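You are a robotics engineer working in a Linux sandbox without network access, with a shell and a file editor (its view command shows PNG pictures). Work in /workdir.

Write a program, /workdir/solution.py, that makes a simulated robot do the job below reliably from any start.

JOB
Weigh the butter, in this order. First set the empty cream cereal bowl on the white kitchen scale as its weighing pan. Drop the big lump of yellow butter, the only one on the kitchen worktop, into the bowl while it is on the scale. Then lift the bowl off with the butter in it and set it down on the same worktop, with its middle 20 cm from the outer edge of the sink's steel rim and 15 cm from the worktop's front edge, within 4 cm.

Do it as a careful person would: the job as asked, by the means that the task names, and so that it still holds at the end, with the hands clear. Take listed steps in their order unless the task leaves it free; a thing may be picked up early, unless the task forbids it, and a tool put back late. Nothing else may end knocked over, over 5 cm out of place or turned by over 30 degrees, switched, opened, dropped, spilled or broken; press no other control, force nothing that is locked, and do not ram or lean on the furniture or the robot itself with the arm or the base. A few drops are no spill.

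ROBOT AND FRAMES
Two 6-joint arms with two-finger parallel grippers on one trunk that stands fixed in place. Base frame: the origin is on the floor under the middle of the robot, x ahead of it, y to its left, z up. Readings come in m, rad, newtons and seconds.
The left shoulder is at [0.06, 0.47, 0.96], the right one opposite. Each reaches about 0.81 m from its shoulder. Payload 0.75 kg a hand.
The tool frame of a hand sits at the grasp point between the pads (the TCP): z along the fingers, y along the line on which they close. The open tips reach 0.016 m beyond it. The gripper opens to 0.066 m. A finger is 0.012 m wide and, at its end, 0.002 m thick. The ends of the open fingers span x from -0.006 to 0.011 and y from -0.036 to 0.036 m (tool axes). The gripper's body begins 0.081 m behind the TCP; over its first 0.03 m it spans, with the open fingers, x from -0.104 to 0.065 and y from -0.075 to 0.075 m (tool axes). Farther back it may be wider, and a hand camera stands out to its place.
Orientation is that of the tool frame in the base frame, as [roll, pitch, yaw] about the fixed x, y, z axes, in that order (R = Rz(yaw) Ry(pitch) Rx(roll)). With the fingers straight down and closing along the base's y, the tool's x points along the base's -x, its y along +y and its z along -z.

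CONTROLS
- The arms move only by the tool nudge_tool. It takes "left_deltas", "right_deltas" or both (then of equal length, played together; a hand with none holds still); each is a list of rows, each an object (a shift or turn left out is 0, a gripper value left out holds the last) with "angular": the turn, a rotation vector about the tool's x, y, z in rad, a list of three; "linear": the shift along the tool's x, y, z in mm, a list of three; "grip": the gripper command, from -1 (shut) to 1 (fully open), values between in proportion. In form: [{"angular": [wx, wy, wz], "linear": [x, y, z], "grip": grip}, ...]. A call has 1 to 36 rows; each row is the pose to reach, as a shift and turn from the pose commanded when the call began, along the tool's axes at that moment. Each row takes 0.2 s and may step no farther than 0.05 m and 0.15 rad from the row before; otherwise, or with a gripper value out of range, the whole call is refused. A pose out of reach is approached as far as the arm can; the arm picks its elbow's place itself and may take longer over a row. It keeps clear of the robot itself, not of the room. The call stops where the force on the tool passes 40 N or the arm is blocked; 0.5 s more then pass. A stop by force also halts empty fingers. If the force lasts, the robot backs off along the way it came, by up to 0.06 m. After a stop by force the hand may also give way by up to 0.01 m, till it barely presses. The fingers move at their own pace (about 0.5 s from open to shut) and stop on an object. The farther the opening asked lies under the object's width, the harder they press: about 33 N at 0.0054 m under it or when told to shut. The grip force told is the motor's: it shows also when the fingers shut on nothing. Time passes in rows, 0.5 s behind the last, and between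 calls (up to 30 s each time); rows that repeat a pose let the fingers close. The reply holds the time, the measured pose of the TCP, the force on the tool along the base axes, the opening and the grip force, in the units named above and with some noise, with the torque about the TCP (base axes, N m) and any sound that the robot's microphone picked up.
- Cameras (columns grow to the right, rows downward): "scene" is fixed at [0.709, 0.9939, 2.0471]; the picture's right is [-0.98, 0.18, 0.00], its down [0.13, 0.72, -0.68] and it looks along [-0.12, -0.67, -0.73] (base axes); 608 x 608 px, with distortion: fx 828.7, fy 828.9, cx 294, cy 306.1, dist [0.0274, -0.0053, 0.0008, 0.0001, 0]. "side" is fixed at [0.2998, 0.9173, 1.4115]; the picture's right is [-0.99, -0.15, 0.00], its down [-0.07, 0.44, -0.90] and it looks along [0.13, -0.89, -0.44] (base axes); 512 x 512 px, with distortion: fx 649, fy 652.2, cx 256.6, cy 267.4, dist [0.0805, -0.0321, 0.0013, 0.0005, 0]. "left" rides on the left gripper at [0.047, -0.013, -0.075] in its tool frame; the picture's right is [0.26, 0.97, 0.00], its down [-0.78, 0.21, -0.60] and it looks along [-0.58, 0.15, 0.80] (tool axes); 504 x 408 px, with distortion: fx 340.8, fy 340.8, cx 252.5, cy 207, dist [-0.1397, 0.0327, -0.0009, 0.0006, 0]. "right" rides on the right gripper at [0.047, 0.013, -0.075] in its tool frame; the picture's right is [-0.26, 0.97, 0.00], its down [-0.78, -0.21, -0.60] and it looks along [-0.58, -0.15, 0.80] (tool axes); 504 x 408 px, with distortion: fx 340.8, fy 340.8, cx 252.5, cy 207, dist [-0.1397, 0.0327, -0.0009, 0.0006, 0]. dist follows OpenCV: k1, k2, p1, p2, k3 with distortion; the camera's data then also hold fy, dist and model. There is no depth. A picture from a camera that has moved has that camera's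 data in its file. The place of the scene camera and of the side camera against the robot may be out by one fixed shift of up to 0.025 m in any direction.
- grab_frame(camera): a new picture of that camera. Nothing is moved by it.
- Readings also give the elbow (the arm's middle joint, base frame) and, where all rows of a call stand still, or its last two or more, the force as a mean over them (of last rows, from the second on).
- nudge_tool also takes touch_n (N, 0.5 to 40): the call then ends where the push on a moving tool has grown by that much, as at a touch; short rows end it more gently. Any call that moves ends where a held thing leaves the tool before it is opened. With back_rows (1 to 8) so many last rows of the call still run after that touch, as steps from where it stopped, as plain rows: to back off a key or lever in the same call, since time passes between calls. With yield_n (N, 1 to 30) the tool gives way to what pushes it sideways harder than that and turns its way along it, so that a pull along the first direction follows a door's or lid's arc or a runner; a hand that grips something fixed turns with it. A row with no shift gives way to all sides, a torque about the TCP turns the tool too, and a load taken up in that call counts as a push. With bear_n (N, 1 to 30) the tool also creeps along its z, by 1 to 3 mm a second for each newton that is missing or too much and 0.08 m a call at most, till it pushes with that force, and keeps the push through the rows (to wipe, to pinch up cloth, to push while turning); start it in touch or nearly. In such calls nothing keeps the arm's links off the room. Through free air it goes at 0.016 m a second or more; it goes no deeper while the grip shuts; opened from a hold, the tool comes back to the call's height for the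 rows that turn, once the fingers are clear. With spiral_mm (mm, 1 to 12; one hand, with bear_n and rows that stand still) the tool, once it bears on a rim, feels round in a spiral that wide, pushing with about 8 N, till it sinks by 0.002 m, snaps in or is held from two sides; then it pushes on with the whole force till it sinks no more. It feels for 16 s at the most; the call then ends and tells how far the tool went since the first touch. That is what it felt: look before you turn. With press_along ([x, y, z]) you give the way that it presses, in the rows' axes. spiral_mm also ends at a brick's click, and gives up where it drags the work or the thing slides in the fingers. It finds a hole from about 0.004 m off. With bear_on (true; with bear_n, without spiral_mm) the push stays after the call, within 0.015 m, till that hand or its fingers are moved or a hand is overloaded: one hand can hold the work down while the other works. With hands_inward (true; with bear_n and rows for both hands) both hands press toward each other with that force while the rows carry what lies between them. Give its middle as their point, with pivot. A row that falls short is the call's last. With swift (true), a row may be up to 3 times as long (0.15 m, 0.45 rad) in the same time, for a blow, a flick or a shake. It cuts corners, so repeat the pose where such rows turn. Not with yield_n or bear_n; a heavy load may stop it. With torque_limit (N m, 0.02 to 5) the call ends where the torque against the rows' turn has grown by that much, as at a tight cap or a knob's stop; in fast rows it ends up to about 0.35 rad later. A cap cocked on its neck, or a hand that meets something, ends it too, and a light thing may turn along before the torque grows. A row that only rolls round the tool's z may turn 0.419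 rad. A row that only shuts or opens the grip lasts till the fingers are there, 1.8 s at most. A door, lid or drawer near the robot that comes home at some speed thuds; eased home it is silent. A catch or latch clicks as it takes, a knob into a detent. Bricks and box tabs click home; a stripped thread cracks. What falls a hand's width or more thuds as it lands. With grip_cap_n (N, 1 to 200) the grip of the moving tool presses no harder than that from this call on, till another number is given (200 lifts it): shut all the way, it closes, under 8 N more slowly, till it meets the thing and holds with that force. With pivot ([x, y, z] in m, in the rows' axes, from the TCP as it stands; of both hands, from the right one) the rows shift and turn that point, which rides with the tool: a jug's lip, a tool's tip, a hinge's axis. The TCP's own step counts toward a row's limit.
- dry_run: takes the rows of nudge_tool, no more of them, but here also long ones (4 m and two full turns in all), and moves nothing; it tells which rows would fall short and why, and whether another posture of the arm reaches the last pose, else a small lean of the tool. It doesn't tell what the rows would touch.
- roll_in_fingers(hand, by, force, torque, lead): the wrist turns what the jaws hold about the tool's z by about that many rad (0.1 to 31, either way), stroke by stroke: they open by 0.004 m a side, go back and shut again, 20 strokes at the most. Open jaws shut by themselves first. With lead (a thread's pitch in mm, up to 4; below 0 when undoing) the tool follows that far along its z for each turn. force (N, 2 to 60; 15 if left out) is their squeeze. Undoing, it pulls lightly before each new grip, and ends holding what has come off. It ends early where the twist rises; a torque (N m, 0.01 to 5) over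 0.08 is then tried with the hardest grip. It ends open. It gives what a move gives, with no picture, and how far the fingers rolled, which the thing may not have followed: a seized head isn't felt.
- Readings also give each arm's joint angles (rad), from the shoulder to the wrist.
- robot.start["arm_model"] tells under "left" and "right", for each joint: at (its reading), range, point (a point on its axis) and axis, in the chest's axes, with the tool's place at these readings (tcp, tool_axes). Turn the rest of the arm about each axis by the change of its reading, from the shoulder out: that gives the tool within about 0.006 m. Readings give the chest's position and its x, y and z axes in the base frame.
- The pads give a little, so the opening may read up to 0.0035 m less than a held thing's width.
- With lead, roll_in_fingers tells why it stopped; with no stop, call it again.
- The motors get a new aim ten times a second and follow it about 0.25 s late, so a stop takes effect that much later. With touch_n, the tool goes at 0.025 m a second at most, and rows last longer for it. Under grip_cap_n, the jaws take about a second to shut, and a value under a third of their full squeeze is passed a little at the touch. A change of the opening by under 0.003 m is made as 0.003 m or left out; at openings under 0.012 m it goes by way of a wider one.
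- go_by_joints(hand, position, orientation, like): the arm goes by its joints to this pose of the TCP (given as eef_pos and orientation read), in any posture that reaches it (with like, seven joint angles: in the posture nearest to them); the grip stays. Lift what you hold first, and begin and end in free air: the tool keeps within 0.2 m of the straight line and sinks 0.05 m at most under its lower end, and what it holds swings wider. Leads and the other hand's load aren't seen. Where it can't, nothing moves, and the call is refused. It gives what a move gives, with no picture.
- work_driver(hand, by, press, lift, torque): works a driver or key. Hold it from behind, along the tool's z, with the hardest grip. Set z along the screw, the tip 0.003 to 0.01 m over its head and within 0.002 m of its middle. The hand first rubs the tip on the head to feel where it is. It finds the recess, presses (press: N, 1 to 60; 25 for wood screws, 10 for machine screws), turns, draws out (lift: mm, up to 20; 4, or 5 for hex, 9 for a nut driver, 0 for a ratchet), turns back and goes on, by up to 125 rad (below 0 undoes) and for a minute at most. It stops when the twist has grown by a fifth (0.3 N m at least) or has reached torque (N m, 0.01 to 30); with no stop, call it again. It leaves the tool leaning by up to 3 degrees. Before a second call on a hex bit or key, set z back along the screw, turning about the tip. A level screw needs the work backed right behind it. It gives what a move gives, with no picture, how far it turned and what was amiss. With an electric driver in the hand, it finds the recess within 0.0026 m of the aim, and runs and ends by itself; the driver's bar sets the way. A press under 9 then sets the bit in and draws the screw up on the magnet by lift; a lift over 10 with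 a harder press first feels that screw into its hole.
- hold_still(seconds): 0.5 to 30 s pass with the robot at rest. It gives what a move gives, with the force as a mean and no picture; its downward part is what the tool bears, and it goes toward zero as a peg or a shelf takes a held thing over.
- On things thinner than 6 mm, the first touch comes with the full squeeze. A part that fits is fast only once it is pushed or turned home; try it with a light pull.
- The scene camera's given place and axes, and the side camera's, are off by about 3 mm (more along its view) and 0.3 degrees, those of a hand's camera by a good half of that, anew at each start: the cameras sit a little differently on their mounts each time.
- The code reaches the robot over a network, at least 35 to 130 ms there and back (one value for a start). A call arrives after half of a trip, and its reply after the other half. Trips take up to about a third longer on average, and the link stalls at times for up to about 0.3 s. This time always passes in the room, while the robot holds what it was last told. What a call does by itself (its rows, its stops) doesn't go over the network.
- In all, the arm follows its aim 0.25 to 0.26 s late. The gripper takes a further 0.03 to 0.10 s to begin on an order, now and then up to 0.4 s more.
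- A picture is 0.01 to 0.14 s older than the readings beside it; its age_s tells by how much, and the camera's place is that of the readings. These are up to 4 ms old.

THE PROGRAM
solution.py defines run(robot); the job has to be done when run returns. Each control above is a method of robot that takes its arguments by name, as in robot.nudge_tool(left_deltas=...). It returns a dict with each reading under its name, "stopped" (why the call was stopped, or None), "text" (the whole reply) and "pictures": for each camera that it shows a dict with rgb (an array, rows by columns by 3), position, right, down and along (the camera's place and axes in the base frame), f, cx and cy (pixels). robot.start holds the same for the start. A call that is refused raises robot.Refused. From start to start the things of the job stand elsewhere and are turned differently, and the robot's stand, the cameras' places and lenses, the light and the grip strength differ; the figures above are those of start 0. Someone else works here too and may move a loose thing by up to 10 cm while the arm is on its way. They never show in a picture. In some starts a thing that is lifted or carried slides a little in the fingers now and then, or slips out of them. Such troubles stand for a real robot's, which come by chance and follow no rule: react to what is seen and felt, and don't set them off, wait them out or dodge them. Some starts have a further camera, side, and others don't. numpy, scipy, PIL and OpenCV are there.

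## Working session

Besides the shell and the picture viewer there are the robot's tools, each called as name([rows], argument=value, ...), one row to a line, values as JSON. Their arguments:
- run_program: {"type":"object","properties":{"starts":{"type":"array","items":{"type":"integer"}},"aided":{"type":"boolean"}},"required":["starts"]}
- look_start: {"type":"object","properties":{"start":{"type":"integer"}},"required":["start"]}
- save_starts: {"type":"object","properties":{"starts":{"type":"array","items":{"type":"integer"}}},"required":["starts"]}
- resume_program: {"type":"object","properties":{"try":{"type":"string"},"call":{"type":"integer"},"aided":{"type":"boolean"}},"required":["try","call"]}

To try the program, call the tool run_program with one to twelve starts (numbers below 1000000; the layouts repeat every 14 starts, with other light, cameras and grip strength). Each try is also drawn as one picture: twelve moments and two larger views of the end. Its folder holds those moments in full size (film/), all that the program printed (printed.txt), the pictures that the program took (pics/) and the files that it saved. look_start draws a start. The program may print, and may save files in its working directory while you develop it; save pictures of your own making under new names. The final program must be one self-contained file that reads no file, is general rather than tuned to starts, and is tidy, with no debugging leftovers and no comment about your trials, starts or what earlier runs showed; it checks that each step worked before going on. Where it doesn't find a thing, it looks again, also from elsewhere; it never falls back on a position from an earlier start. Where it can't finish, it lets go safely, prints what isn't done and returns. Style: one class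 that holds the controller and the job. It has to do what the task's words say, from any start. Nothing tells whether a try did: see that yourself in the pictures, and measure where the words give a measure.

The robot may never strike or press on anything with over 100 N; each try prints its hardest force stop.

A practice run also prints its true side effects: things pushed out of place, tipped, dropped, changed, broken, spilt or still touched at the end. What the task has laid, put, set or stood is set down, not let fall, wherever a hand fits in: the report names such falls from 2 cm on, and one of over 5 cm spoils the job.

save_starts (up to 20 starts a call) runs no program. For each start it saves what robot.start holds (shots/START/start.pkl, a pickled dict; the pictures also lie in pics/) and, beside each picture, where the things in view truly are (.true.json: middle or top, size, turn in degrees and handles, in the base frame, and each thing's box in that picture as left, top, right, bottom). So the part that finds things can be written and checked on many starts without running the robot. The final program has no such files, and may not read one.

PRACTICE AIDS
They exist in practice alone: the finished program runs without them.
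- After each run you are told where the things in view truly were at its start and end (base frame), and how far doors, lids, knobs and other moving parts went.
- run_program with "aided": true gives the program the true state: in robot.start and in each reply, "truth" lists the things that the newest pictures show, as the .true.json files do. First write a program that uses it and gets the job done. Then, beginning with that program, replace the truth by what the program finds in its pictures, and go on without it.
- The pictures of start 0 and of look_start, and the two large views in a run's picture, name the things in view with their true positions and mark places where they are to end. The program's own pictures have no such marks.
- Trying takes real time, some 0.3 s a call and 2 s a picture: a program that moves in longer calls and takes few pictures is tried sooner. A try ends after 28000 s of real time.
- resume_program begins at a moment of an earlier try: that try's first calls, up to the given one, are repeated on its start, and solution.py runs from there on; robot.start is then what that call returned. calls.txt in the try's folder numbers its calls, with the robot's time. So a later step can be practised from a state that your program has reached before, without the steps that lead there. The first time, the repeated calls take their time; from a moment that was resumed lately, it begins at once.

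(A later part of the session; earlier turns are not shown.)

run_program(starts=[10,19,24,33,38,47], aided=true)

```text
start 10: the program ran to its end; ended at 26 s after 20 calls; force stops 0; side effects: none; picture: runs/008_start10/film.png
truly, at the start (base frame, m): cereal bowl middle [0.638, 0.139, 0.944], turned -96.0 degrees; kitchen scale pan top [0.518, -0.12, 0.928], turned -90.0 degrees; butter piece middle [0.528, -0.314, 0.939], turned -71.0 degrees; right kitchen unit worktop top [0.588, -0.347, 0.91], turned -90.0 degrees; kitchen scale tare button middle [0.414, -0.175, 0.929], slid to -0.0 (shut 0.0, open 0.002); kitchen scale middle [0.5, -0.12, 0.919], turned -90.0 degrees; oven mode dial middle [0.265, 0.055, 0.806], turned to 0.0 degrees (shut 0.0, open 270.0); oven temperature dial middle [0.265, -0.285, 0.806], turned to 0.0 degrees (shut 0.0, open 260.0); bar of soap middle [0.46, 0.96, 0.925], turned 100.0 degrees
truly, at the end (base frame, m): cereal bowl middle [0.638, 0.139, 0.944], turned -96.0 degrees; kitchen scale pan top [0.518, -0.12, 0.928], turned -90.0 degrees; butter piece middle [0.528, -0.314, 0.939], turned -71.0 degrees; right kitchen unit worktop top [0.588, -0.347, 0.91], turned -90.0 degrees; sieve middle [0.72, -0.48, 0.956], turned 90.0 degrees; kitchen scale middle [0.5, -0.12, 0.919], turned -90.0 degrees; tap lever middle [0.828, 0.491, 0.982], turned to -0.0 degrees (shut 0.0, open 40.0); tap spout middle [0.75, 0.55, 1.182], turned to 0.0 degrees (shut 0.0, open 60.0); tea towel middle [0.45, -0.482, 0.913], its own corners [[0.617, -0.596, 0.911], [0.615, -0.591, 0.913], [0.609, -0.592, 0.914], [0.604, -0.592, 0.916]], 26% lying open
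truly, parts that move: kitchen scale tare button slides from 0 (shut) to 2 (open) mm: -0 at the start, -0 to -0 on the way, -0 at the end; oven mode dial turns from 0 (shut) to 270 (open) degrees: 0 at the start, 0 to 0 on the way, 0 at the end; oven temperature dial turns from 0 (shut) to 260 (open) degrees: 0 at the start, 0 to 0 on the way, 0 at the end; tap lever turns from 0 (shut) to 40 (open) degrees: -0 at the start, -0 to -0 on the way, -0 at the end; tap spout turns from 0 (shut) to 60 (open) degrees: 0 at the start, 0 to 0 on the way, 0 at the end

start 19: the program ran to its end; ended at 25 s after 20 calls; force stops 0; side effects: none; picture: runs/008_start19/film.png
truly, at the start (base frame, m): cereal bowl middle [0.598, 0.248, 0.944], turned -33.0 degrees; kitchen scale pan top [0.618, -0.02, 0.928], turned -90.0 degrees; butter piece middle [0.451, -0.18, 0.939], turned -102.0 degrees; right kitchen unit worktop top [0.688, -0.247, 0.91], turned -90.0 degrees; tea towel middle [0.55, -0.382, 0.913], its own corners [[0.717, -0.496, 0.911], [0.715, -0.491, 0.913], [0.708, -0.492, 0.914], [0.704, -0.492, 0.916]], 26% lying open; cake tin middle [0.6, -0.68, 0.947], turned 90.0 degrees
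truly, at the end (base frame, m): cereal bowl middle [0.598, 0.248, 0.944], turned -33.0 degrees; kitchen scale pan top [0.618, -0.02, 0.928], turned -90.0 degrees; butter piece middle [0.451, -0.18, 0.939], turned -102.0 degrees; right kitchen unit worktop top [0.688, -0.247, 0.91], turned -90.0 degrees; tea towel middle [0.55, -0.382, 0.913], its own corners [[0.717, -0.496, 0.911], [0.715, -0.491, 0.913], [0.708, -0.492, 0.914], [0.704, -0.492, 0.916]], 26% lying open; sieve middle [0.82, -0.38, 0.956], turned 90.0 degrees; kitchen scale tare button middle [0.514, -0.075, 0.929], slid to -0.0 (shut 0.0, open 0.002); kitchen scale middle [0.6, -0.02, 0.919], turned -90.0 degrees; oven temperature dial middle [0.365, -0.185, 0.806], turned to 0.0 degrees (shut 0.0, open 260.0); oven mode dial middle [0.365, 0.155, 0.806], turned to 0.0 degrees (shut 0.0, open 270.0); cake tin middle [0.6, -0.68, 0.947], turned 90.0 degrees; tap lever middle [0.928, 0.59, 0.982], turned to -0.0 degrees (shut 0.0, open 40.0); tap spout middle [0.85, 0.65, 1.182], turned to 0.0 degrees (shut 0.0, open 60.0)
truly, parts that move: oven mode dial turns from 0 (shut) to 270 (open) degrees: 0 at the start, 0 to 0 on the way, 0 at the end; kitchen scale tare button slides from 0 (shut) to 2 (open) mm: -0 at the start, -0 to -0 on the way, -0 at the end; tap spout turns from 0 (shut) to 60 (open) degrees: 0 at the start, 0 to 0 on the way, 0 at the end; tap lever turns from 0 (shut) to 40 (open) degrees: -0 at the start, -0 to -0 on the way, -0 at the end; oven temperature dial turns from 0 (shut) to 260 (open) degrees: 0 at the start, 0 to 0 on the way, 0 at the end

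start 24: the program ran to its end; ended at 25 s after 20 calls; force stops 0; side effects: none; picture: runs/008_start24/film.png
truly, at the start (base frame, m): cereal bowl middle [0.638, 0.139, 0.944], turned -96.0 degrees; kitchen scale pan top [0.518, -0.12, 0.928], turned -90.0 degrees; butter piece middle [0.527, -0.314, 0.939], turned -71.0 degrees; right kitchen unit worktop top [0.588, -0.347, 0.91], turned -90.0 degrees; kitchen scale tare button middle [0.414, -0.175, 0.929], slid to -0.0 (shut 0.0, open 0.002); kitchen scale middle [0.5, -0.12, 0.919], turned -90.0 degrees; oven mode dial middle [0.265, 0.055, 0.806], turned to 0.0 degrees (shut 0.0, open 270.0); oven temperature dial middle [0.265, -0.285, 0.806], turned to 0.0 degrees (shut 0.0, open 260.0); bar of soap middle [0.46, 0.96, 0.925], turned 100.0 degrees
truly, at the end (base frame, m): cereal bowl middle [0.638, 0.139, 0.944], turned -96.0 degrees; kitchen scale pan top [0.518, -0.12, 0.928], turned -90.0 degrees; butter piece middle [0.527, -0.314, 0.939], turned -71.0 degrees; right kitchen unit worktop top [0.588, -0.347, 0.91], turned -90.0 degrees; sieve middle [0.72, -0.48, 0.956], turned 90.0 degrees; kitchen scale middle [0.5, -0.12, 0.919], turned -90.0 degrees; tap lever middle [0.828, 0.49, 0.982], turned to -0.0 degrees (shut 0.0, open 40.0); kitchen scale tare button middle [0.414, -0.175, 0.929], slid to -0.0 (shut 0.0, open 0.002); tap spout middle [0.75, 0.55, 1.182], turned to 0.0 degrees (shut 0.0, open 60.0); tea towel middle [0.45, -0.482, 0.913], its own corners [[0.617, -0.596, 0.911], [0.615, -0.591, 0.913], [0.608, -0.592, 0.914], [0.604, -0.592, 0.916]], 26% lying open
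truly, parts that move: kitchen scale tare button slides from 0 (shut) to 2 (open) mm: -0 at the start, -0 to -0 on the way, -0 at the end; oven mode dial turns from 0 (shut) to 270 (open) degrees: 0 at the start, 0 to 0 on the way, 0 at the end; oven temperature dial turns from 0 (shut) to 260 (open) degrees: 0 at the start, 0 to 0 on the way, 0 at the end; tap lever turns from 0 (shut) to 40 (open) degrees: -0 at the start, -0 to -0 on the way, -0 at the end; tap spout turns from 0 (shut) to 60 (open) degrees: 0 at the start, 0 to 0 on the way, 0 at the end

start 33: the program ran to its end; ended at 26 s after 20 calls; force stops 0; side effects: none; picture: runs/008_start33/film.png
truly, at the start (base frame, m): cereal bowl middle [0.598, 0.248, 0.944], turned -33.0 degrees; kitchen scale pan top [0.618, -0.02, 0.928], turned -90.0 degrees; butter piece middle [0.451, -0.18, 0.939], turned -102.0 degrees; right kitchen unit worktop top [0.688, -0.247, 0.91], turned -90.0 degrees; tea towel middle [0.55, -0.382, 0.913], its own corners [[0.717, -0.496, 0.911], [0.715, -0.491, 0.913], [0.708, -0.492, 0.914], [0.704, -0.492, 0.916]], 26% lying open; oven mode dial middle [0.365, 0.155, 0.806], turned to 0.0 degrees (shut 0.0, open 270.0); cake tin middle [0.6, -0.68, 0.947], turned 90.0 degrees; kitchen scale tare button middle [0.514, -0.075, 0.929], slid to -0.0 (shut 0.0, open 0.002)
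truly, at the end (base frame, m): cereal bowl middle [0.598, 0.248, 0.944], turned -33.0 degrees; kitchen scale pan top [0.618, -0.02, 0.928], turned -90.0 degrees; butter piece middle [0.451, -0.18, 0.939], turned -102.0 degrees; right kitchen unit worktop top [0.688, -0.247, 0.91], turned -90.0 degrees; tea towel middle [0.55, -0.382, 0.913], its own corners [[0.717, -0.496, 0.911], [0.715, -0.491, 0.913], [0.708, -0.492, 0.914], [0.704, -0.492, 0.916]], 26% lying open; sieve middle [0.82, -0.38, 0.956], turned 90.0 degrees; kitchen scale tare button middle [0.514, -0.075, 0.929], slid to -0.0 (shut 0.0, open 0.002); kitchen scale middle [0.6, -0.02, 0.919], turned -90.0 degrees; oven temperature dial middle [0.365, -0.185, 0.806], turned to 0.0 degrees (shut 0.0, open 260.0); oven mode dial middle [0.365, 0.155, 0.806], turned to 0.0 degrees (shut 0.0, open 270.0); cake tin middle [0.6, -0.68, 0.947], turned 90.0 degrees; tap lever middle [0.928, 0.59, 0.982], turned to -0.0 degrees (shut 0.0, open 40.0); tap spout middle [0.85, 0.65, 1.182], turned to 0.0 degrees (shut 0.0, open 60.0)
truly, parts that move: oven mode dial turns from 0 (shut) to 270 (open) degrees: 0 at the start, 0 to 0 on the way, 0 at the end; kitchen scale tare button slides from 0 (shut) to 2 (open) mm: -0 at the start, -0 to -0 on the way, -0 at the end; tap spout turns from 0 (shut) to 60 (open) degrees: 0 at the start, 0 to 0 on the way, 0 at the end; tap lever turns from 0 (shut) to 40 (open) degrees: -0 at the start, -0 to -0 on the way, -0 at the end; oven temperature dial turns from 0 (shut) to 260 (open) degrees: 0 at the start, 0 to 0 on the way, 0 at the end

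start 38: the program ran to its end; ended at 25 s after 20 calls; force stops 0; side effects: none; picture: runs/008_start38/film.png
truly, at the start (base frame, m): cereal bowl middle [0.638, 0.139, 0.944], turned -96.0 degrees; kitchen scale pan top [0.518, -0.12, 0.928], turned -90.0 degrees; butter piece middle [0.528, -0.314, 0.939], turned -71.0 degrees; right kitchen unit worktop top [0.588, -0.347, 0.91], turned -90.0 degrees; kitchen scale tare button middle [0.414, -0.175, 0.929], slid to -0.0 (shut 0.0, open 0.002); kitchen scale middle [0.5, -0.12, 0.919], turned -90.0 degrees; oven mode dial middle [0.265, 0.055, 0.806], turned to 0.0 degrees (shut 0.0, open 270.0); oven temperature dial middle [0.265, -0.285, 0.806], turned to 0.0 degrees (shut 0.0, open 260.0); bar of soap middle [0.46, 0.96, 0.925], turned 100.0 degrees
truly, at the end (base frame, m): cereal bowl middle [0.638, 0.139, 0.944], turned -96.0 degrees; kitchen scale pan top [0.518, -0.12, 0.928], turned -90.0 degrees; butter piece middle [0.528, -0.314, 0.939], turned -71.0 degrees; right kitchen unit worktop top [0.588, -0.347, 0.91], turned -90.0 degrees; sieve middle [0.72, -0.48, 0.956], turned 90.0 degrees; kitchen scale middle [0.5, -0.12, 0.919], turned -90.0 degrees; tap lever middle [0.828, 0.491, 0.982], turned to -0.0 degrees (shut 0.0, open 40.0); kitchen scale tare button middle [0.414, -0.175, 0.929], slid to -0.0 (shut 0.0, open 0.002); tap spout middle [0.75, 0.55, 1.182], turned to 0.0 degrees (shut 0.0, open 60.0); tea towel middle [0.45, -0.482, 0.913], its own corners [[0.617, -0.596, 0.911], [0.615, -0.591, 0.913], [0.609, -0.592, 0.914], [0.604, -0.592, 0.916]], 26% lying open
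truly, parts that move: kitchen scale tare button slides from 0 (shut) to 2 (open) mm: -0 at the start, -0 to -0 on the way, -0 at the end; oven mode dial turns from 0 (shut) to 270 (open) degrees: 0 at the start, 0 to 0 on the way, 0 at the end; oven temperature dial turns from 0 (shut) to 260 (open) degrees: 0 at the start, 0 to 0 on the way, 0 at the end; tap spout turns from 0 (shut) to 60 (open) degrees: 0 at the start, 0 to 0 on the way, 0 at the end; tap lever turns from 0 (shut) to 40 (open) degrees: -0 at the start, -0 to -0 on the way, -0 at the end

start 47: the program ran to its end; ended at 26 s after 20 calls; force stops 0; side effects: none; picture: runs/008_start47/film.png
truly, at the start (base frame, m): cereal bowl middle [0.598, 0.248, 0.944], turned -33.0 degrees; kitchen scale pan top [0.618, -0.02, 0.928], turned -90.0 degrees; butter piece middle [0.451, -0.18, 0.939], turned -102.0 degrees; right kitchen unit worktop top [0.688, -0.247, 0.91], turned -90.0 degrees; oven mode dial middle [0.365, 0.155, 0.806], turned to 0.0 degrees (shut 0.0, open 270.0); tea towel middle [0.55, -0.382, 0.913], its own corners [[0.717, -0.496, 0.911], [0.715, -0.491, 0.913], [0.708, -0.492, 0.914], [0.704, -0.492, 0.916]], 26% lying open; kitchen scale tare button middle [0.514, -0.075, 0.929], slid to -0.0 (shut 0.0, open 0.002); kitchen scale middle [0.6, -0.02, 0.919], turned -90.0 degrees; cake tin middle [0.6, -0.68, 0.947], turned 90.0 degrees
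truly, at the end (base frame, m): cereal bowl middle [0.598, 0.248, 0.944], turned -33.0 degrees; kitchen scale pan top [0.618, -0.02, 0.928], turned -90.0 degrees; butter piece middle [0.451, -0.18, 0.939], turned -102.0 degrees; right kitchen unit worktop top [0.688, -0.247, 0.91], turned -90.0 degrees; tea towel middle [0.55, -0.382, 0.913], its own corners [[0.717, -0.496, 0.911], [0.715, -0.491, 0.913], [0.708, -0.492, 0.914], [0.704, -0.492, 0.916]], 26% lying open; sieve middle [0.82, -0.38, 0.956], turned 90.0 degrees; kitchen scale tare button middle [0.514, -0.075, 0.929], slid to -0.0 (shut 0.0, open 0.002); kitchen scale middle [0.6, -0.02, 0.919], turned -90.0 degrees; oven temperature dial middle [0.365, -0.185, 0.806], turned to 0.0 degrees (shut 0.0, open 260.0); oven mode dial middle [0.365, 0.155, 0.806], turned to 0.0 degrees (shut 0.0, open 270.0); cake tin middle [0.6, -0.68, 0.947], turned 90.0 degrees; tap lever middle [0.928, 0.59, 0.982], turned to -0.0 degrees (shut 0.0, open 40.0); tap spout middle [0.85, 0.65, 1.182], turned to 0.0 degrees (shut 0.0, open 60.0)
truly, parts that move: oven mode dial turns from 0 (shut) to 270 (open) degrees: 0 at the start, 0 to 0 on the way, 0 at the end; kitchen scale tare button slides from 0 (shut) to 2 (open) mm: -0 at the start, -0 to -0 on the way, -0 at the end; tap spout turns from 0 (shut) to 60 (open) degrees: 0 at the start, 0 to 0 on the way, 0 at the end; tap lever turns from 0 (shut) to 40 (open) degrees: -0 at the start, -0 to -0 on the way, -0 at the end; oven temperature dial turns from 0 (shut) to 260 (open) degrees: 0 at the start, 0 to 0 on the way, 0 at the end
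```

```bash
cd /workdir && tail -n 3 runs/008_*/probe.txt
```

```text
==> runs/008_start10/probe.txt <==
l 1.18:23 1.04:26 0.91:30 0.74:34 0.62:36 0.63:36 0.85:34 0.99:30 1.14:29
r 1.19:22 1.06:24 0.92:27 0.76:30 0.63:33 0.62:10 0.84:32 1.00:28 1.15:25

==> runs/008_start19/probe.txt <==
l 1.18:24 1.04:25 0.91:28 0.74:31 0.61:35 0.65:36 0.85:33 0.97:28 1.13:27
r 1.19:23 1.04:26 0.92:28 0.77:31 0.62:35 0.63:36 0.86:33 0.99:29 1.15:27

==> runs/008_start24/probe.txt <==
l 1.16:25 1.04:28 0.92:30 0.75:34 0.60:37 0.63:34 0.85:34 1.00:31 1.15:28
r 1.20:22 1.05:25 0.92:28 0.78:29 0.65:33 0.61:14 0.85:31 1.01:29 1.15:24

==> runs/008_start33/probe.txt <==
l 1.20:23 1.05:25 0.93:27 0.76:32 0.63:34 0.63:36 0.86:33 0.99:29 1.15:26
r 1.18:23 1.05:26 0.91:28 0.74:33 0.62:35 0.62:35 0.85:34 0.99:29 1.15:25

==> runs/008_start38/probe.txt <==
l 1.17:23 1.05:28 0.91:31 0.73:34 0.60:38 0.60:28 0.86:34 0.98:30 1.14:28
r 1.20:21 1.06:24 0.92:27 0.76:31 0.66:33 0.63:13 0.86:31 1.01:27 1.15:26

==> runs/008_start47/probe.txt <==
l 1.20:22 1.06:25 0.93:28 0.76:31 0.64:34 0.63:8 0.83:34 1.00:29 1.15:26
r 1.19:23 1.05:26 0.92:26 0.76:32 0.63:34 0.63:11 0.83:35 1.00:28 1.15:25
```

```bash
cd /workdir && cat job.py
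```

```text
# ---------------------------------------------------------------- the robot and its job

class ButterWeigher:
    """Drives the arms and does the job. After each step it looks over the worktop and picks the next step
    by what it sees, so a step that fails (it raises RuntimeError) or misses is done again."""

    def __init__(self, robot):
        self.robot = robot
        self.state = dict(robot.start)
        chest = np.array(self.state["chest position"])
        self.shoulder = {hand: chest + self.state["arm_model"][hand]["point"][1] for hand in SIDES}
        self.aim = {hand: self.pose(hand) for hand in SIDES}
        self.fixed_cameras = [camera for camera in ("scene", "side") if camera in robot.start["pictures"]]
        self.mends = {}  # for each viewpoint, the shift and turn that set its camera right
        self.lookout = 0
        self.scale = self.bowl = self.butter = self.goal = None
        self.load = None  # what a hand holds
        self.butter_carried = self.filled = False

    # ---- reach

    def pose(self, hand):
        return (np.array(self.state[hand + "_eef_pos"]),
                Rotation.from_euler("xyz", self.state[hand + "_orientation"]).as_matrix())

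    def heading(self, hand, point):
        return unit((point - self.shoulder[hand]) * LEVEL)

    def wrist(self, hand, position, frame):
        return position - HAND_LENGTH * frame[:, 2] - self.shoulder[hand]

    def slopes(self, hand, position, frame):
        """How steeply the upper arm and the forearm rise when the hand is at a pose."""
        wrist = self.wrist(hand, position, frame)
        stretch = np.linalg.norm(wrist)
        links = np.array([UPPER_ARM, FOREARM])
        corners = np.arccos(np.clip((stretch ** 2 + links ** 2 - links[::-1] ** 2) / (2 * stretch * links), -1, 1))
        return np.arcsin(wrist[2] / stretch) + corners * [1, -1]

    def reachable(self, hand, position, frame, limit):
        wrist = self.wrist(hand, position, frame)
        slope = self.slopes(hand, position, frame)[1]
        forearm = np.cos(slope) * unit(wrist * LEVEL) + np.sin(slope) * UP
        return 0.22 < np.linalg.norm(wrist) < limit and 0.15 < np.arccos(forearm @ frame[:, 2]) < WRIST_BEND

    def least_lean(self, hand, position, limit, least=0.0):
        """How far from straight down the fingers have to lean outward to reach a point."""
        for lean in np.arange(least, 1.15, 0.02):
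            if self.reachable(hand, position, tool_frame(self.heading(hand, position), lean), limit):
                return lean
        raise RuntimeError(f"a place is out of the {hand} arm's reach")

    def frame_at(self, hand, position, limit=EASY_STRETCH, roll=0.0):
        return tool_frame(self.heading(hand, position), self.least_lean(hand, position, limit), roll)

    # ---- moving

    def play(self, hand, rows, **options):
        """Send rows to a hand and note the readings; tells whether the rows ran to their end."""
        reply = self.robot.nudge_tool(**{hand + "_deltas": rows}, **options)
        self.state.update(reply)
        if reply["stopped"] or "short" in reply["text"]:
            self.aim[hand] = self.pose(hand)
            return False
        return True

    def lead(self, hand, position, frame):
        """How far the aim has to lead the soft arm to a pose: as far as now, unless the shoulder turns back."""
        lead = self.aim[hand][0] - self.pose(hand)[0]
        lift = self.slopes(hand, position + lead, frame)[0] - self.slopes(hand, *self.aim[hand])[0]
        if lift > 0.006:
            lead[2] = max(lead[2], SHOULDER_DRAG * apart(position, self.shoulder[hand]) ** 2)
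        elif lift < -0.006:
            lead[2] = min(lead[2], USUAL_SAG)
        return unit(lead) * min(np.linalg.norm(lead), MOST_LEAD)

    def send(self, hand, position, frame):
        """Send a hand toward a pose in a straight line; tells whether the move was stopped."""
        aim = position + self.lead(hand, position, frame)
        wrist = self.wrist(hand, aim, frame)
        aim -= unit(wrist) * max(np.linalg.norm(wrist) - FULL_STRETCH, 0)
        start, start_frame = self.aim[hand]
        shift, turn = start_frame.T @ (aim - start), turn_between(start_frame, frame)
        pace = 0.015 if self.load else 0.035
        count = min(int(max(np.linalg.norm(shift) / pace, np.linalg.norm(turn) / (3.7 * pace))) + 1, 35)
        rows = [{"linear": (1000 * share * shift).tolist(), "angular": (share * turn).tolist()}
                for share in np.r_[np.linspace(0, 1, count + 1)[1:], 1]]
        if self.play(hand, rows):
            self.aim[hand] = aim, frame
        return bool(self.state["stopped"])

    def move(self, hand, position, frame=None, within=0.015, stride=1.0):
        """Bring a hand to a pose, mending its course by the readings after each stride.

        In a stretched arm, friction alone can read as a force that stops it, so one stop is not yet a failure.
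        """
        start, start_frame = self.pose(hand)[0], self.aim[hand][1]
        turn = np.zeros(3) if frame is None else turn_between(start_frame, frame)
        strides, stops = int(np.linalg.norm(position - start) / stride) + 1, 0
        for done in range(1, strides + 4):
            share = min(done / strides, 1)
            stops += self.send(hand, start + share * (position - start), start_frame @ turned(share * turn))
            if self.load and not self.holds():
                raise RuntimeError(f"the {self.load.name} slipped out of the fingers")
            if stops > 1:
                raise RuntimeError(f"the {hand} arm is blocked")
            miss = np.linalg.norm(position - self.pose(hand)[0])
            if share == 1 and miss < within:
                return
        if miss > within + 0.015:
            raise RuntimeError(f"the {hand} hand did not get to its place")

    def open_to(self, hand, opening):
        openings = np.linspace(self.state[hand + "_opening"], opening, 4 if self.load else 2)[1:]
        self.play(hand, [{"grip": float(np.clip(2 * width / FULL_OPENING - 1, -1, 1))} for width in openings])

    def take(self, hand, name, thing, squeeze, widths):
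        """Shut the fingers on a thing and check by their opening that they have it."""
        self.play(hand, [{"grip": -1}] * 3, grip_cap_n=squeeze)
        position, frame = self.pose(hand)
        self.load = SimpleNamespace(hand=hand, name=name, widths=widths, hang=position[2] - thing.level,
                                    offset=frame.T @ (thing.position - position))
        if not self.holds():
            raise RuntimeError(f"the fingers did not get hold of the {name}")

    def holds(self):
        return self.load.widths[0] < self.state[self.load.hand + "_opening"] < self.load.widths[1]

    def lower(self):
        """Lower the load in small steps until the surface under it holds the hand up."""
        hand = self.load.hand
        position, frame = self.pose(hand)
        resting = self.level_at(position + frame @ self.load.offset) + self.load.hang
        heights = [position[2]]
        while heights[-1] > resting - 0.005 and len(heights) < 30:
            steps = 2 if heights[-1] < resting + 0.012 else 5
            if len(heights) > steps and heights[-1 - steps] - heights[-1] < 0.0015 * steps:
                return
            self.send(hand, at_height(position, heights[-1] - 0.006), self.aim[hand][1])
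            heights.append(self.pose(hand)[0][2])

    def back_off(self, hand):
        """Draw a hand straight up off a thing, then up and back till it is clear."""
        position, frame = self.pose(hand)
        if position[2] < CLEAR_Z - 0.03:
            position += 0.025 * UP
            self.move(hand, position, within=0.01, stride=0.015)
        if position[2] < CLEAR_Z:
            self.move(hand, position + frame[:, 2] * (CLEAR_Z - position[2]) / min(frame[2, 2], -0.8), stride=0.03)

    def let_go(self, hand, set_down=True):
        """Set down what the hand holds, open the fingers and get clear."""
        try:
            if set_down and self.load and self.holds():
                self.lower()
        finally:
            self.open_to(hand, np.clip(self.state[hand + "_opening"] + 0.014, RELEASE_OPENING, FULL_OPENING))
            self.load = None
            self.back_off(hand)

    # ---- looking

    def look(self, camera):
        return make_view(self.robot.grab_frame(camera=camera)["pictures"][camera], camera not in SIDES)

    def level_at(self, point):
        """The height of the surface under a point."""
        x, y, _ = np.abs((point - self.scale.position) @ self.scale.rotation)
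        return WORKTOP_Z + SCALE_HEIGHT * (x < SCALE_LENGTH / 2 and y < SCALE_WIDTH / 2)

    def pan(self):
        return placed(self.scale, PAN_OFFSET * AHEAD + SCALE_HEIGHT * UP)

    def go_to_lookout(self, lookout, middle):
        """Hold both hands high, to either side of a point, with their cameras facing it."""
        self.lookout = lookout
        for hand in ("right", "left"):
            position = middle + LOOKOUTS[lookout] * [1, SIDES[hand], 1]
            heading = self.heading(hand, position)
            frame = self.frame_at(hand, position, roll=np.arctan2(heading[1], heading[0]) + SIDES[hand] * np.pi / 2)
            if np.linalg.norm(position - self.pose(hand)[0]) > 0.03:
                self.move(hand, position, frame, within=0.03)
            if self.state[hand + "_opening"] < FULL_OPENING - 0.003:
                self.open_to(hand, FULL_OPENING)

    def mended(self, camera, view):
        """A view set right by where the scale was first seen from there; None if it never was."""
        viewpoint = camera if view.fixed else (camera, self.lookout)
        if viewpoint not in self.mends:
            fit = find_scale(view, self.scale.position, 0.08)
            if fit is None:
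                return None if view.fixed else view
            level_view, place = levelled(fit, yaw_of(self.scale.rotation))
            self.mends[viewpoint] = level_view.eye - view.eye + self.scale.position - place, view.axes.T @ level_view.axes
        shift, turn = self.mends[viewpoint]
        return changed(view, eye=view.eye + shift, axes=view.axes @ turn)

    def overviews(self, hands=tuple(SIDES)):
        """New views from the fixed cameras and from hands that are at their lookouts, the best camera first."""
        cameras = self.fixed_cameras[:1] + list(hands) + self.fixed_cameras[1:]
        return [view for view in (self.mended(camera, self.look(camera)) for camera in cameras) if view]

    def get_bearings(self):
        """Find the scale, bring the cameras to agree on its place, and measure out the bowl's last place."""
        fixed = [(camera, make_view(self.robot.start["pictures"][camera], True)) for camera in self.fixed_cameras]
        fits = [find_scale(view) for _, view in fixed]
        for lookout in range(len(LOOKOUTS)):
            rough = agreed(fits)
            self.go_to_lookout(lookout, rough.position if rough else 0.55 * AHEAD + WORKTOP_Z * UP)
            from_hands = [(hand, self.look(hand)) for hand in SIDES]
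            if self.scale is None:
                near = [fit for fit in (find_scale(view) for _, view in from_hands)
                        if fit and not (rough and apart(fit.position, rough.position) > 0.08)]
                first = rough or agreed(near)
                if first:
                    yaw = yaw_of(first.rotation)
                    place = np.mean([levelled(fit, yaw)[1] for fit in near or [first]], 0)
                    self.scale = SimpleNamespace(position=place, rotation=turned(yaw * UP))
            if self.scale:
                views = [self.mended(camera, view) for camera, view in from_hands[:1] + fixed + from_hands[1:]]
                self.goal = agreed(find_goal(view, self.scale) for view in views if view)
            if self.goal:
                return
            fixed = [(camera, self.look(camera)) for camera in self.fixed_cameras]
            fits += [find_scale(view) for _, view in fixed]
        raise RuntimeError("the sink or the front edge was not found" if self.scale else "the scale was not found")

    def survey(self):
        """Note where the things are now, from one lookout after another until all are found."""
        views = []
        for lookout in range(len(LOOKOUTS)):
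            self.go_to_lookout(lookout, self.scale.position)
            views += self.overviews()
            self.bowl = agreed(find_bowl(view, self.level_at) for view in views)
            if self.bowl is None:
                continue
            beside_bowl = [without(view, placed(self.bowl, BOWL_CLOUD)) for view in views]
            scales = [find_scale(view, self.scale.position, 0.14) for view in beside_bowl]
            if sum(apart(fit.position, self.scale.position) > 0.025 for fit in scales if fit) > len(views) / 2:
                self.scale = agreed(scales)
            self.butter = agreed(find_butter(view, self.level_at) for view in beside_bowl)
            self.filled = self.butter_carried and any(shows_butter_in(view, self.bowl) for view in views)
            if self.filled or self.butter:
                return
        raise RuntimeError(f"the {'butter' if self.bowl else 'bowl'} was not found")

    def approach(self, hand, name, thing, find, grasp, standoffs):
        """Close in on a thing, aiming anew by each picture of the hand's camera; gives where it was last seen."""
        stage = 0
        for _ in range(3 * len(standoffs)):
            position, frame = grasp(thing)
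            self.move(hand, position - standoffs[stage] * frame[:, 2], frame, within=0.007 if stage else 0.015)
            seen = find(self.look(hand), self.level_at, thing.position, 0.14)
            if seen is None:
                raise RuntimeError(f"the {name} was lost from the hand's view")
            shift, thing = apart(seen.position, thing.position), seen
            if shift > 0.03 and stage:
                self.back_off(hand)
                stage = 0
            elif shift < (0.012 if stage else 0.03):
                stage += 1
            if stage == len(standoffs):
                self.move(hand, grasp(thing)[0], within=0.004, stride=0.018)
                return thing
        raise RuntimeError(f"the hand could not line up with the {name}")

    # ---- the bowl

    def pinch(self, foot, held=False):
        """The pose that pinches the near wall of a bowl that stands on 'foot'.

        Far out, the fingers lean more than the wall does. A held bowl then tips, and rests on its foot's near edge.
        """
        heading = self.heading(BOWL_HAND, foot)
        edge = foot - BOWL_FOOT * heading
        arm = PINCH_HEIGHT * UP - (PINCH_RADIUS - BOWL_FOOT) * heading
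        lean = self.least_lean(BOWL_HAND, edge + arm + BOWL_LIFT * UP, FAR_STRETCH, PINCH_LEAN)
        tip = turned(held * (lean - PINCH_LEAN) * np.cross(heading, UP))
        return edge + tip @ arm, tool_frame(heading, lean, np.pi / 2)

    def move_bowl(self, place):
        """Take the bowl by its wall, carry it just clear of the scale and set it down on a place."""
        self.open_to(BOWL_HAND, PINCH_OPENING)
        try:
            bowl = self.approach(BOWL_HAND, "bowl", self.bowl, find_bowl,
                                 lambda seen: self.pinch(seen.position), BOWL_STANDOFFS)
            self.take(BOWL_HAND, "bowl", bowl, BOWL_SQUEEZE, BOWL_WIDTHS)
            misread = bowl.position - self.bowl.position
            place = place + (misread if apart(misread, 0) < 0.025 else misread[2] * UP)
            carry_z = max(bowl.level, self.level_at(place)) + misread[2] + BOWL_LIFT
            position, frame = self.pinch(place, held=True)
            self.load.hang = position[2] - self.level_at(place)
            self.move(BOWL_HAND, *self.pinch(at_height(bowl.position, carry_z), held=True), within=0.006, stride=0.015)
            self.move(BOWL_HAND, position + (carry_z - place[2]) * UP, frame, within=0.006, stride=0.04)
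        finally:
            self.let_go(BOWL_HAND)

    # ---- the butter

    def is_free(self, position, frame):
        """Whether the gripper keeps clear of the worktop, the scale and the bowl."""
        return all(point[2] > 0.012 + (self.bowl.level + BOWL_HEIGHT if apart(point, self.bowl.position)
                                       < BOWL_RADIUS + 0.015 else self.level_at(point))
                   for point in position + GRIPPER_HULL @ frame.T)

    def butter_grasp(self, hand, butter):
        """The most upright pose that closes across the butter's narrow way, within reach and clear of things."""
        position = butter.position + (0.026 if butter.standing else 0.022) * UP
        lengthwise = yaw_of(butter.rotation) + butter.standing * np.pi / 2
        choices = []
        for flip, pitch, bank in itertools.product((0, np.pi), np.arange(-5, 6) * 0.15, np.arange(-3, 4) * 0.12):
            frame = tool_frame(turned((lengthwise + flip) * UP) @ AHEAD, pitch) @ turned(bank * AHEAD)
            roll = np.linalg.norm(turn_between(tool_frame(self.heading(hand, position)), frame))
            if roll < WRIST_ROLL and all(self.reachable(hand, position - back * frame[:, 2], frame, FAR_STRETCH)
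                                         for back in (0, BUTTER_STANDOFFS[0])):
                turn = np.linalg.norm(turn_between(self.aim[hand][1], frame))
                choices.append((abs(pitch) + 2 * abs(bank) + 0.2 * turn + 2 * (not self.is_free(position, frame)), frame))
        if not choices:
            raise RuntimeError("the butter is out of reach")
        return position, min(choices, key=lambda choice: choice[0])[1]

    def drop_butter(self):
        """Take the butter with the hand on its side, bring it low to the bowl's side, then over and into the bowl."""
        hand, other = ("left", "right") if self.butter.position[1] > self.bowl.position[1] + 0.05 else ("right", "left")
        rim = self.bowl.position + BOWL_HEIGHT * UP
        inside = rim - 0.014 * self.heading(hand, rim) + 0.002 * UP
        above = inside + 0.058 * UP
        beside = rim - 0.04 * AHEAD + 0.16 * SIDES[hand] * LEFT
        frame = self.frame_at(hand, above, FAR_STRETCH)
        arrived = False
        try:
            butter = self.approach(hand, "butter", self.butter, find_butter,
                                   lambda seen: self.butter_grasp(hand, seen), BUTTER_STANDOFFS)
            self.take(hand, "butter", butter, BUTTER_SQUEEZE, BUTTER_WIDTHS)
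            self.butter_carried = True
            low = self.pose(hand)[0] + BUTTER_LIFT * UP
            self.move(hand, low, within=0.008)
            beside = at_height(beside, low[2])
            self.move(hand, beside, self.frame_at(hand, beside), stride=0.06)
            beside = at_height(beside, above[2])
            self.move(hand, beside, self.frame_at(hand, beside), within=0.01)
            self.move(hand, above, frame, within=0.008, stride=0.06)
            bowls = [find_bowl(view, self.level_at, self.bowl.position, 0.14) for view in self.overviews([other])]
            if min((apart(bowl.position, rim) for bowl in bowls if bowl), default=0) > 0.025:
                self.move(hand, beside, self.frame_at(hand, beside))
                raise RuntimeError("the bowl was moved")
            self.move(hand, inside, self.frame_at(hand, inside, FAR_STRETCH), within=0.007, stride=0.025)
            arrived = True
        finally:
            self.let_go(hand, set_down=not arrived)

    # ---- the job

    def steps_left(self):
        """What is still to be done by the last survey, in order, each as (words, action)."""
        steps = [("setting the bowl on the scale", lambda: self.move_bowl(self.pan())),
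                 ("dropping the butter into the bowl", self.drop_butter),
                 ("setting the bowl down by the sink", lambda: self.move_bowl(self.goal.position))]
        if self.bowl is None:
            return steps[2 * self.filled:]
        if self.filled:
            return steps[2 + int(apart(self.bowl.position, self.goal.position) < GOAL_TOLERANCE):]
        return steps[int(apart(self.bowl.position, self.pan()) < PAN_TOLERANCE):]

    def run(self):
        trouble = "the tries are used up"
        try:
            self.get_bearings()
            self.survey()
            for _ in range(MOST_STEPS):
                words, action = self.steps_left()[0]
                try:
                    action()
                except (RuntimeError, self.robot.Refused) as failure:
                    print(f"Trouble in {words}: {failure}.")
                self.survey()
                if not self.steps_left():
                    miss = apart(self.bowl.position, self.goal.position)
                    print(f"Done: the bowl with the butter stands {100 * miss:.1f} cm from its place.")
                    return
        except (RuntimeError, self.robot.Refused) as failure:
            trouble = failure
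        print(f"Not done, as {trouble}: {', '.join(words for words, _ in self.steps_left())}.")


def run(robot):
    ButterWeigher(robot).run()
```

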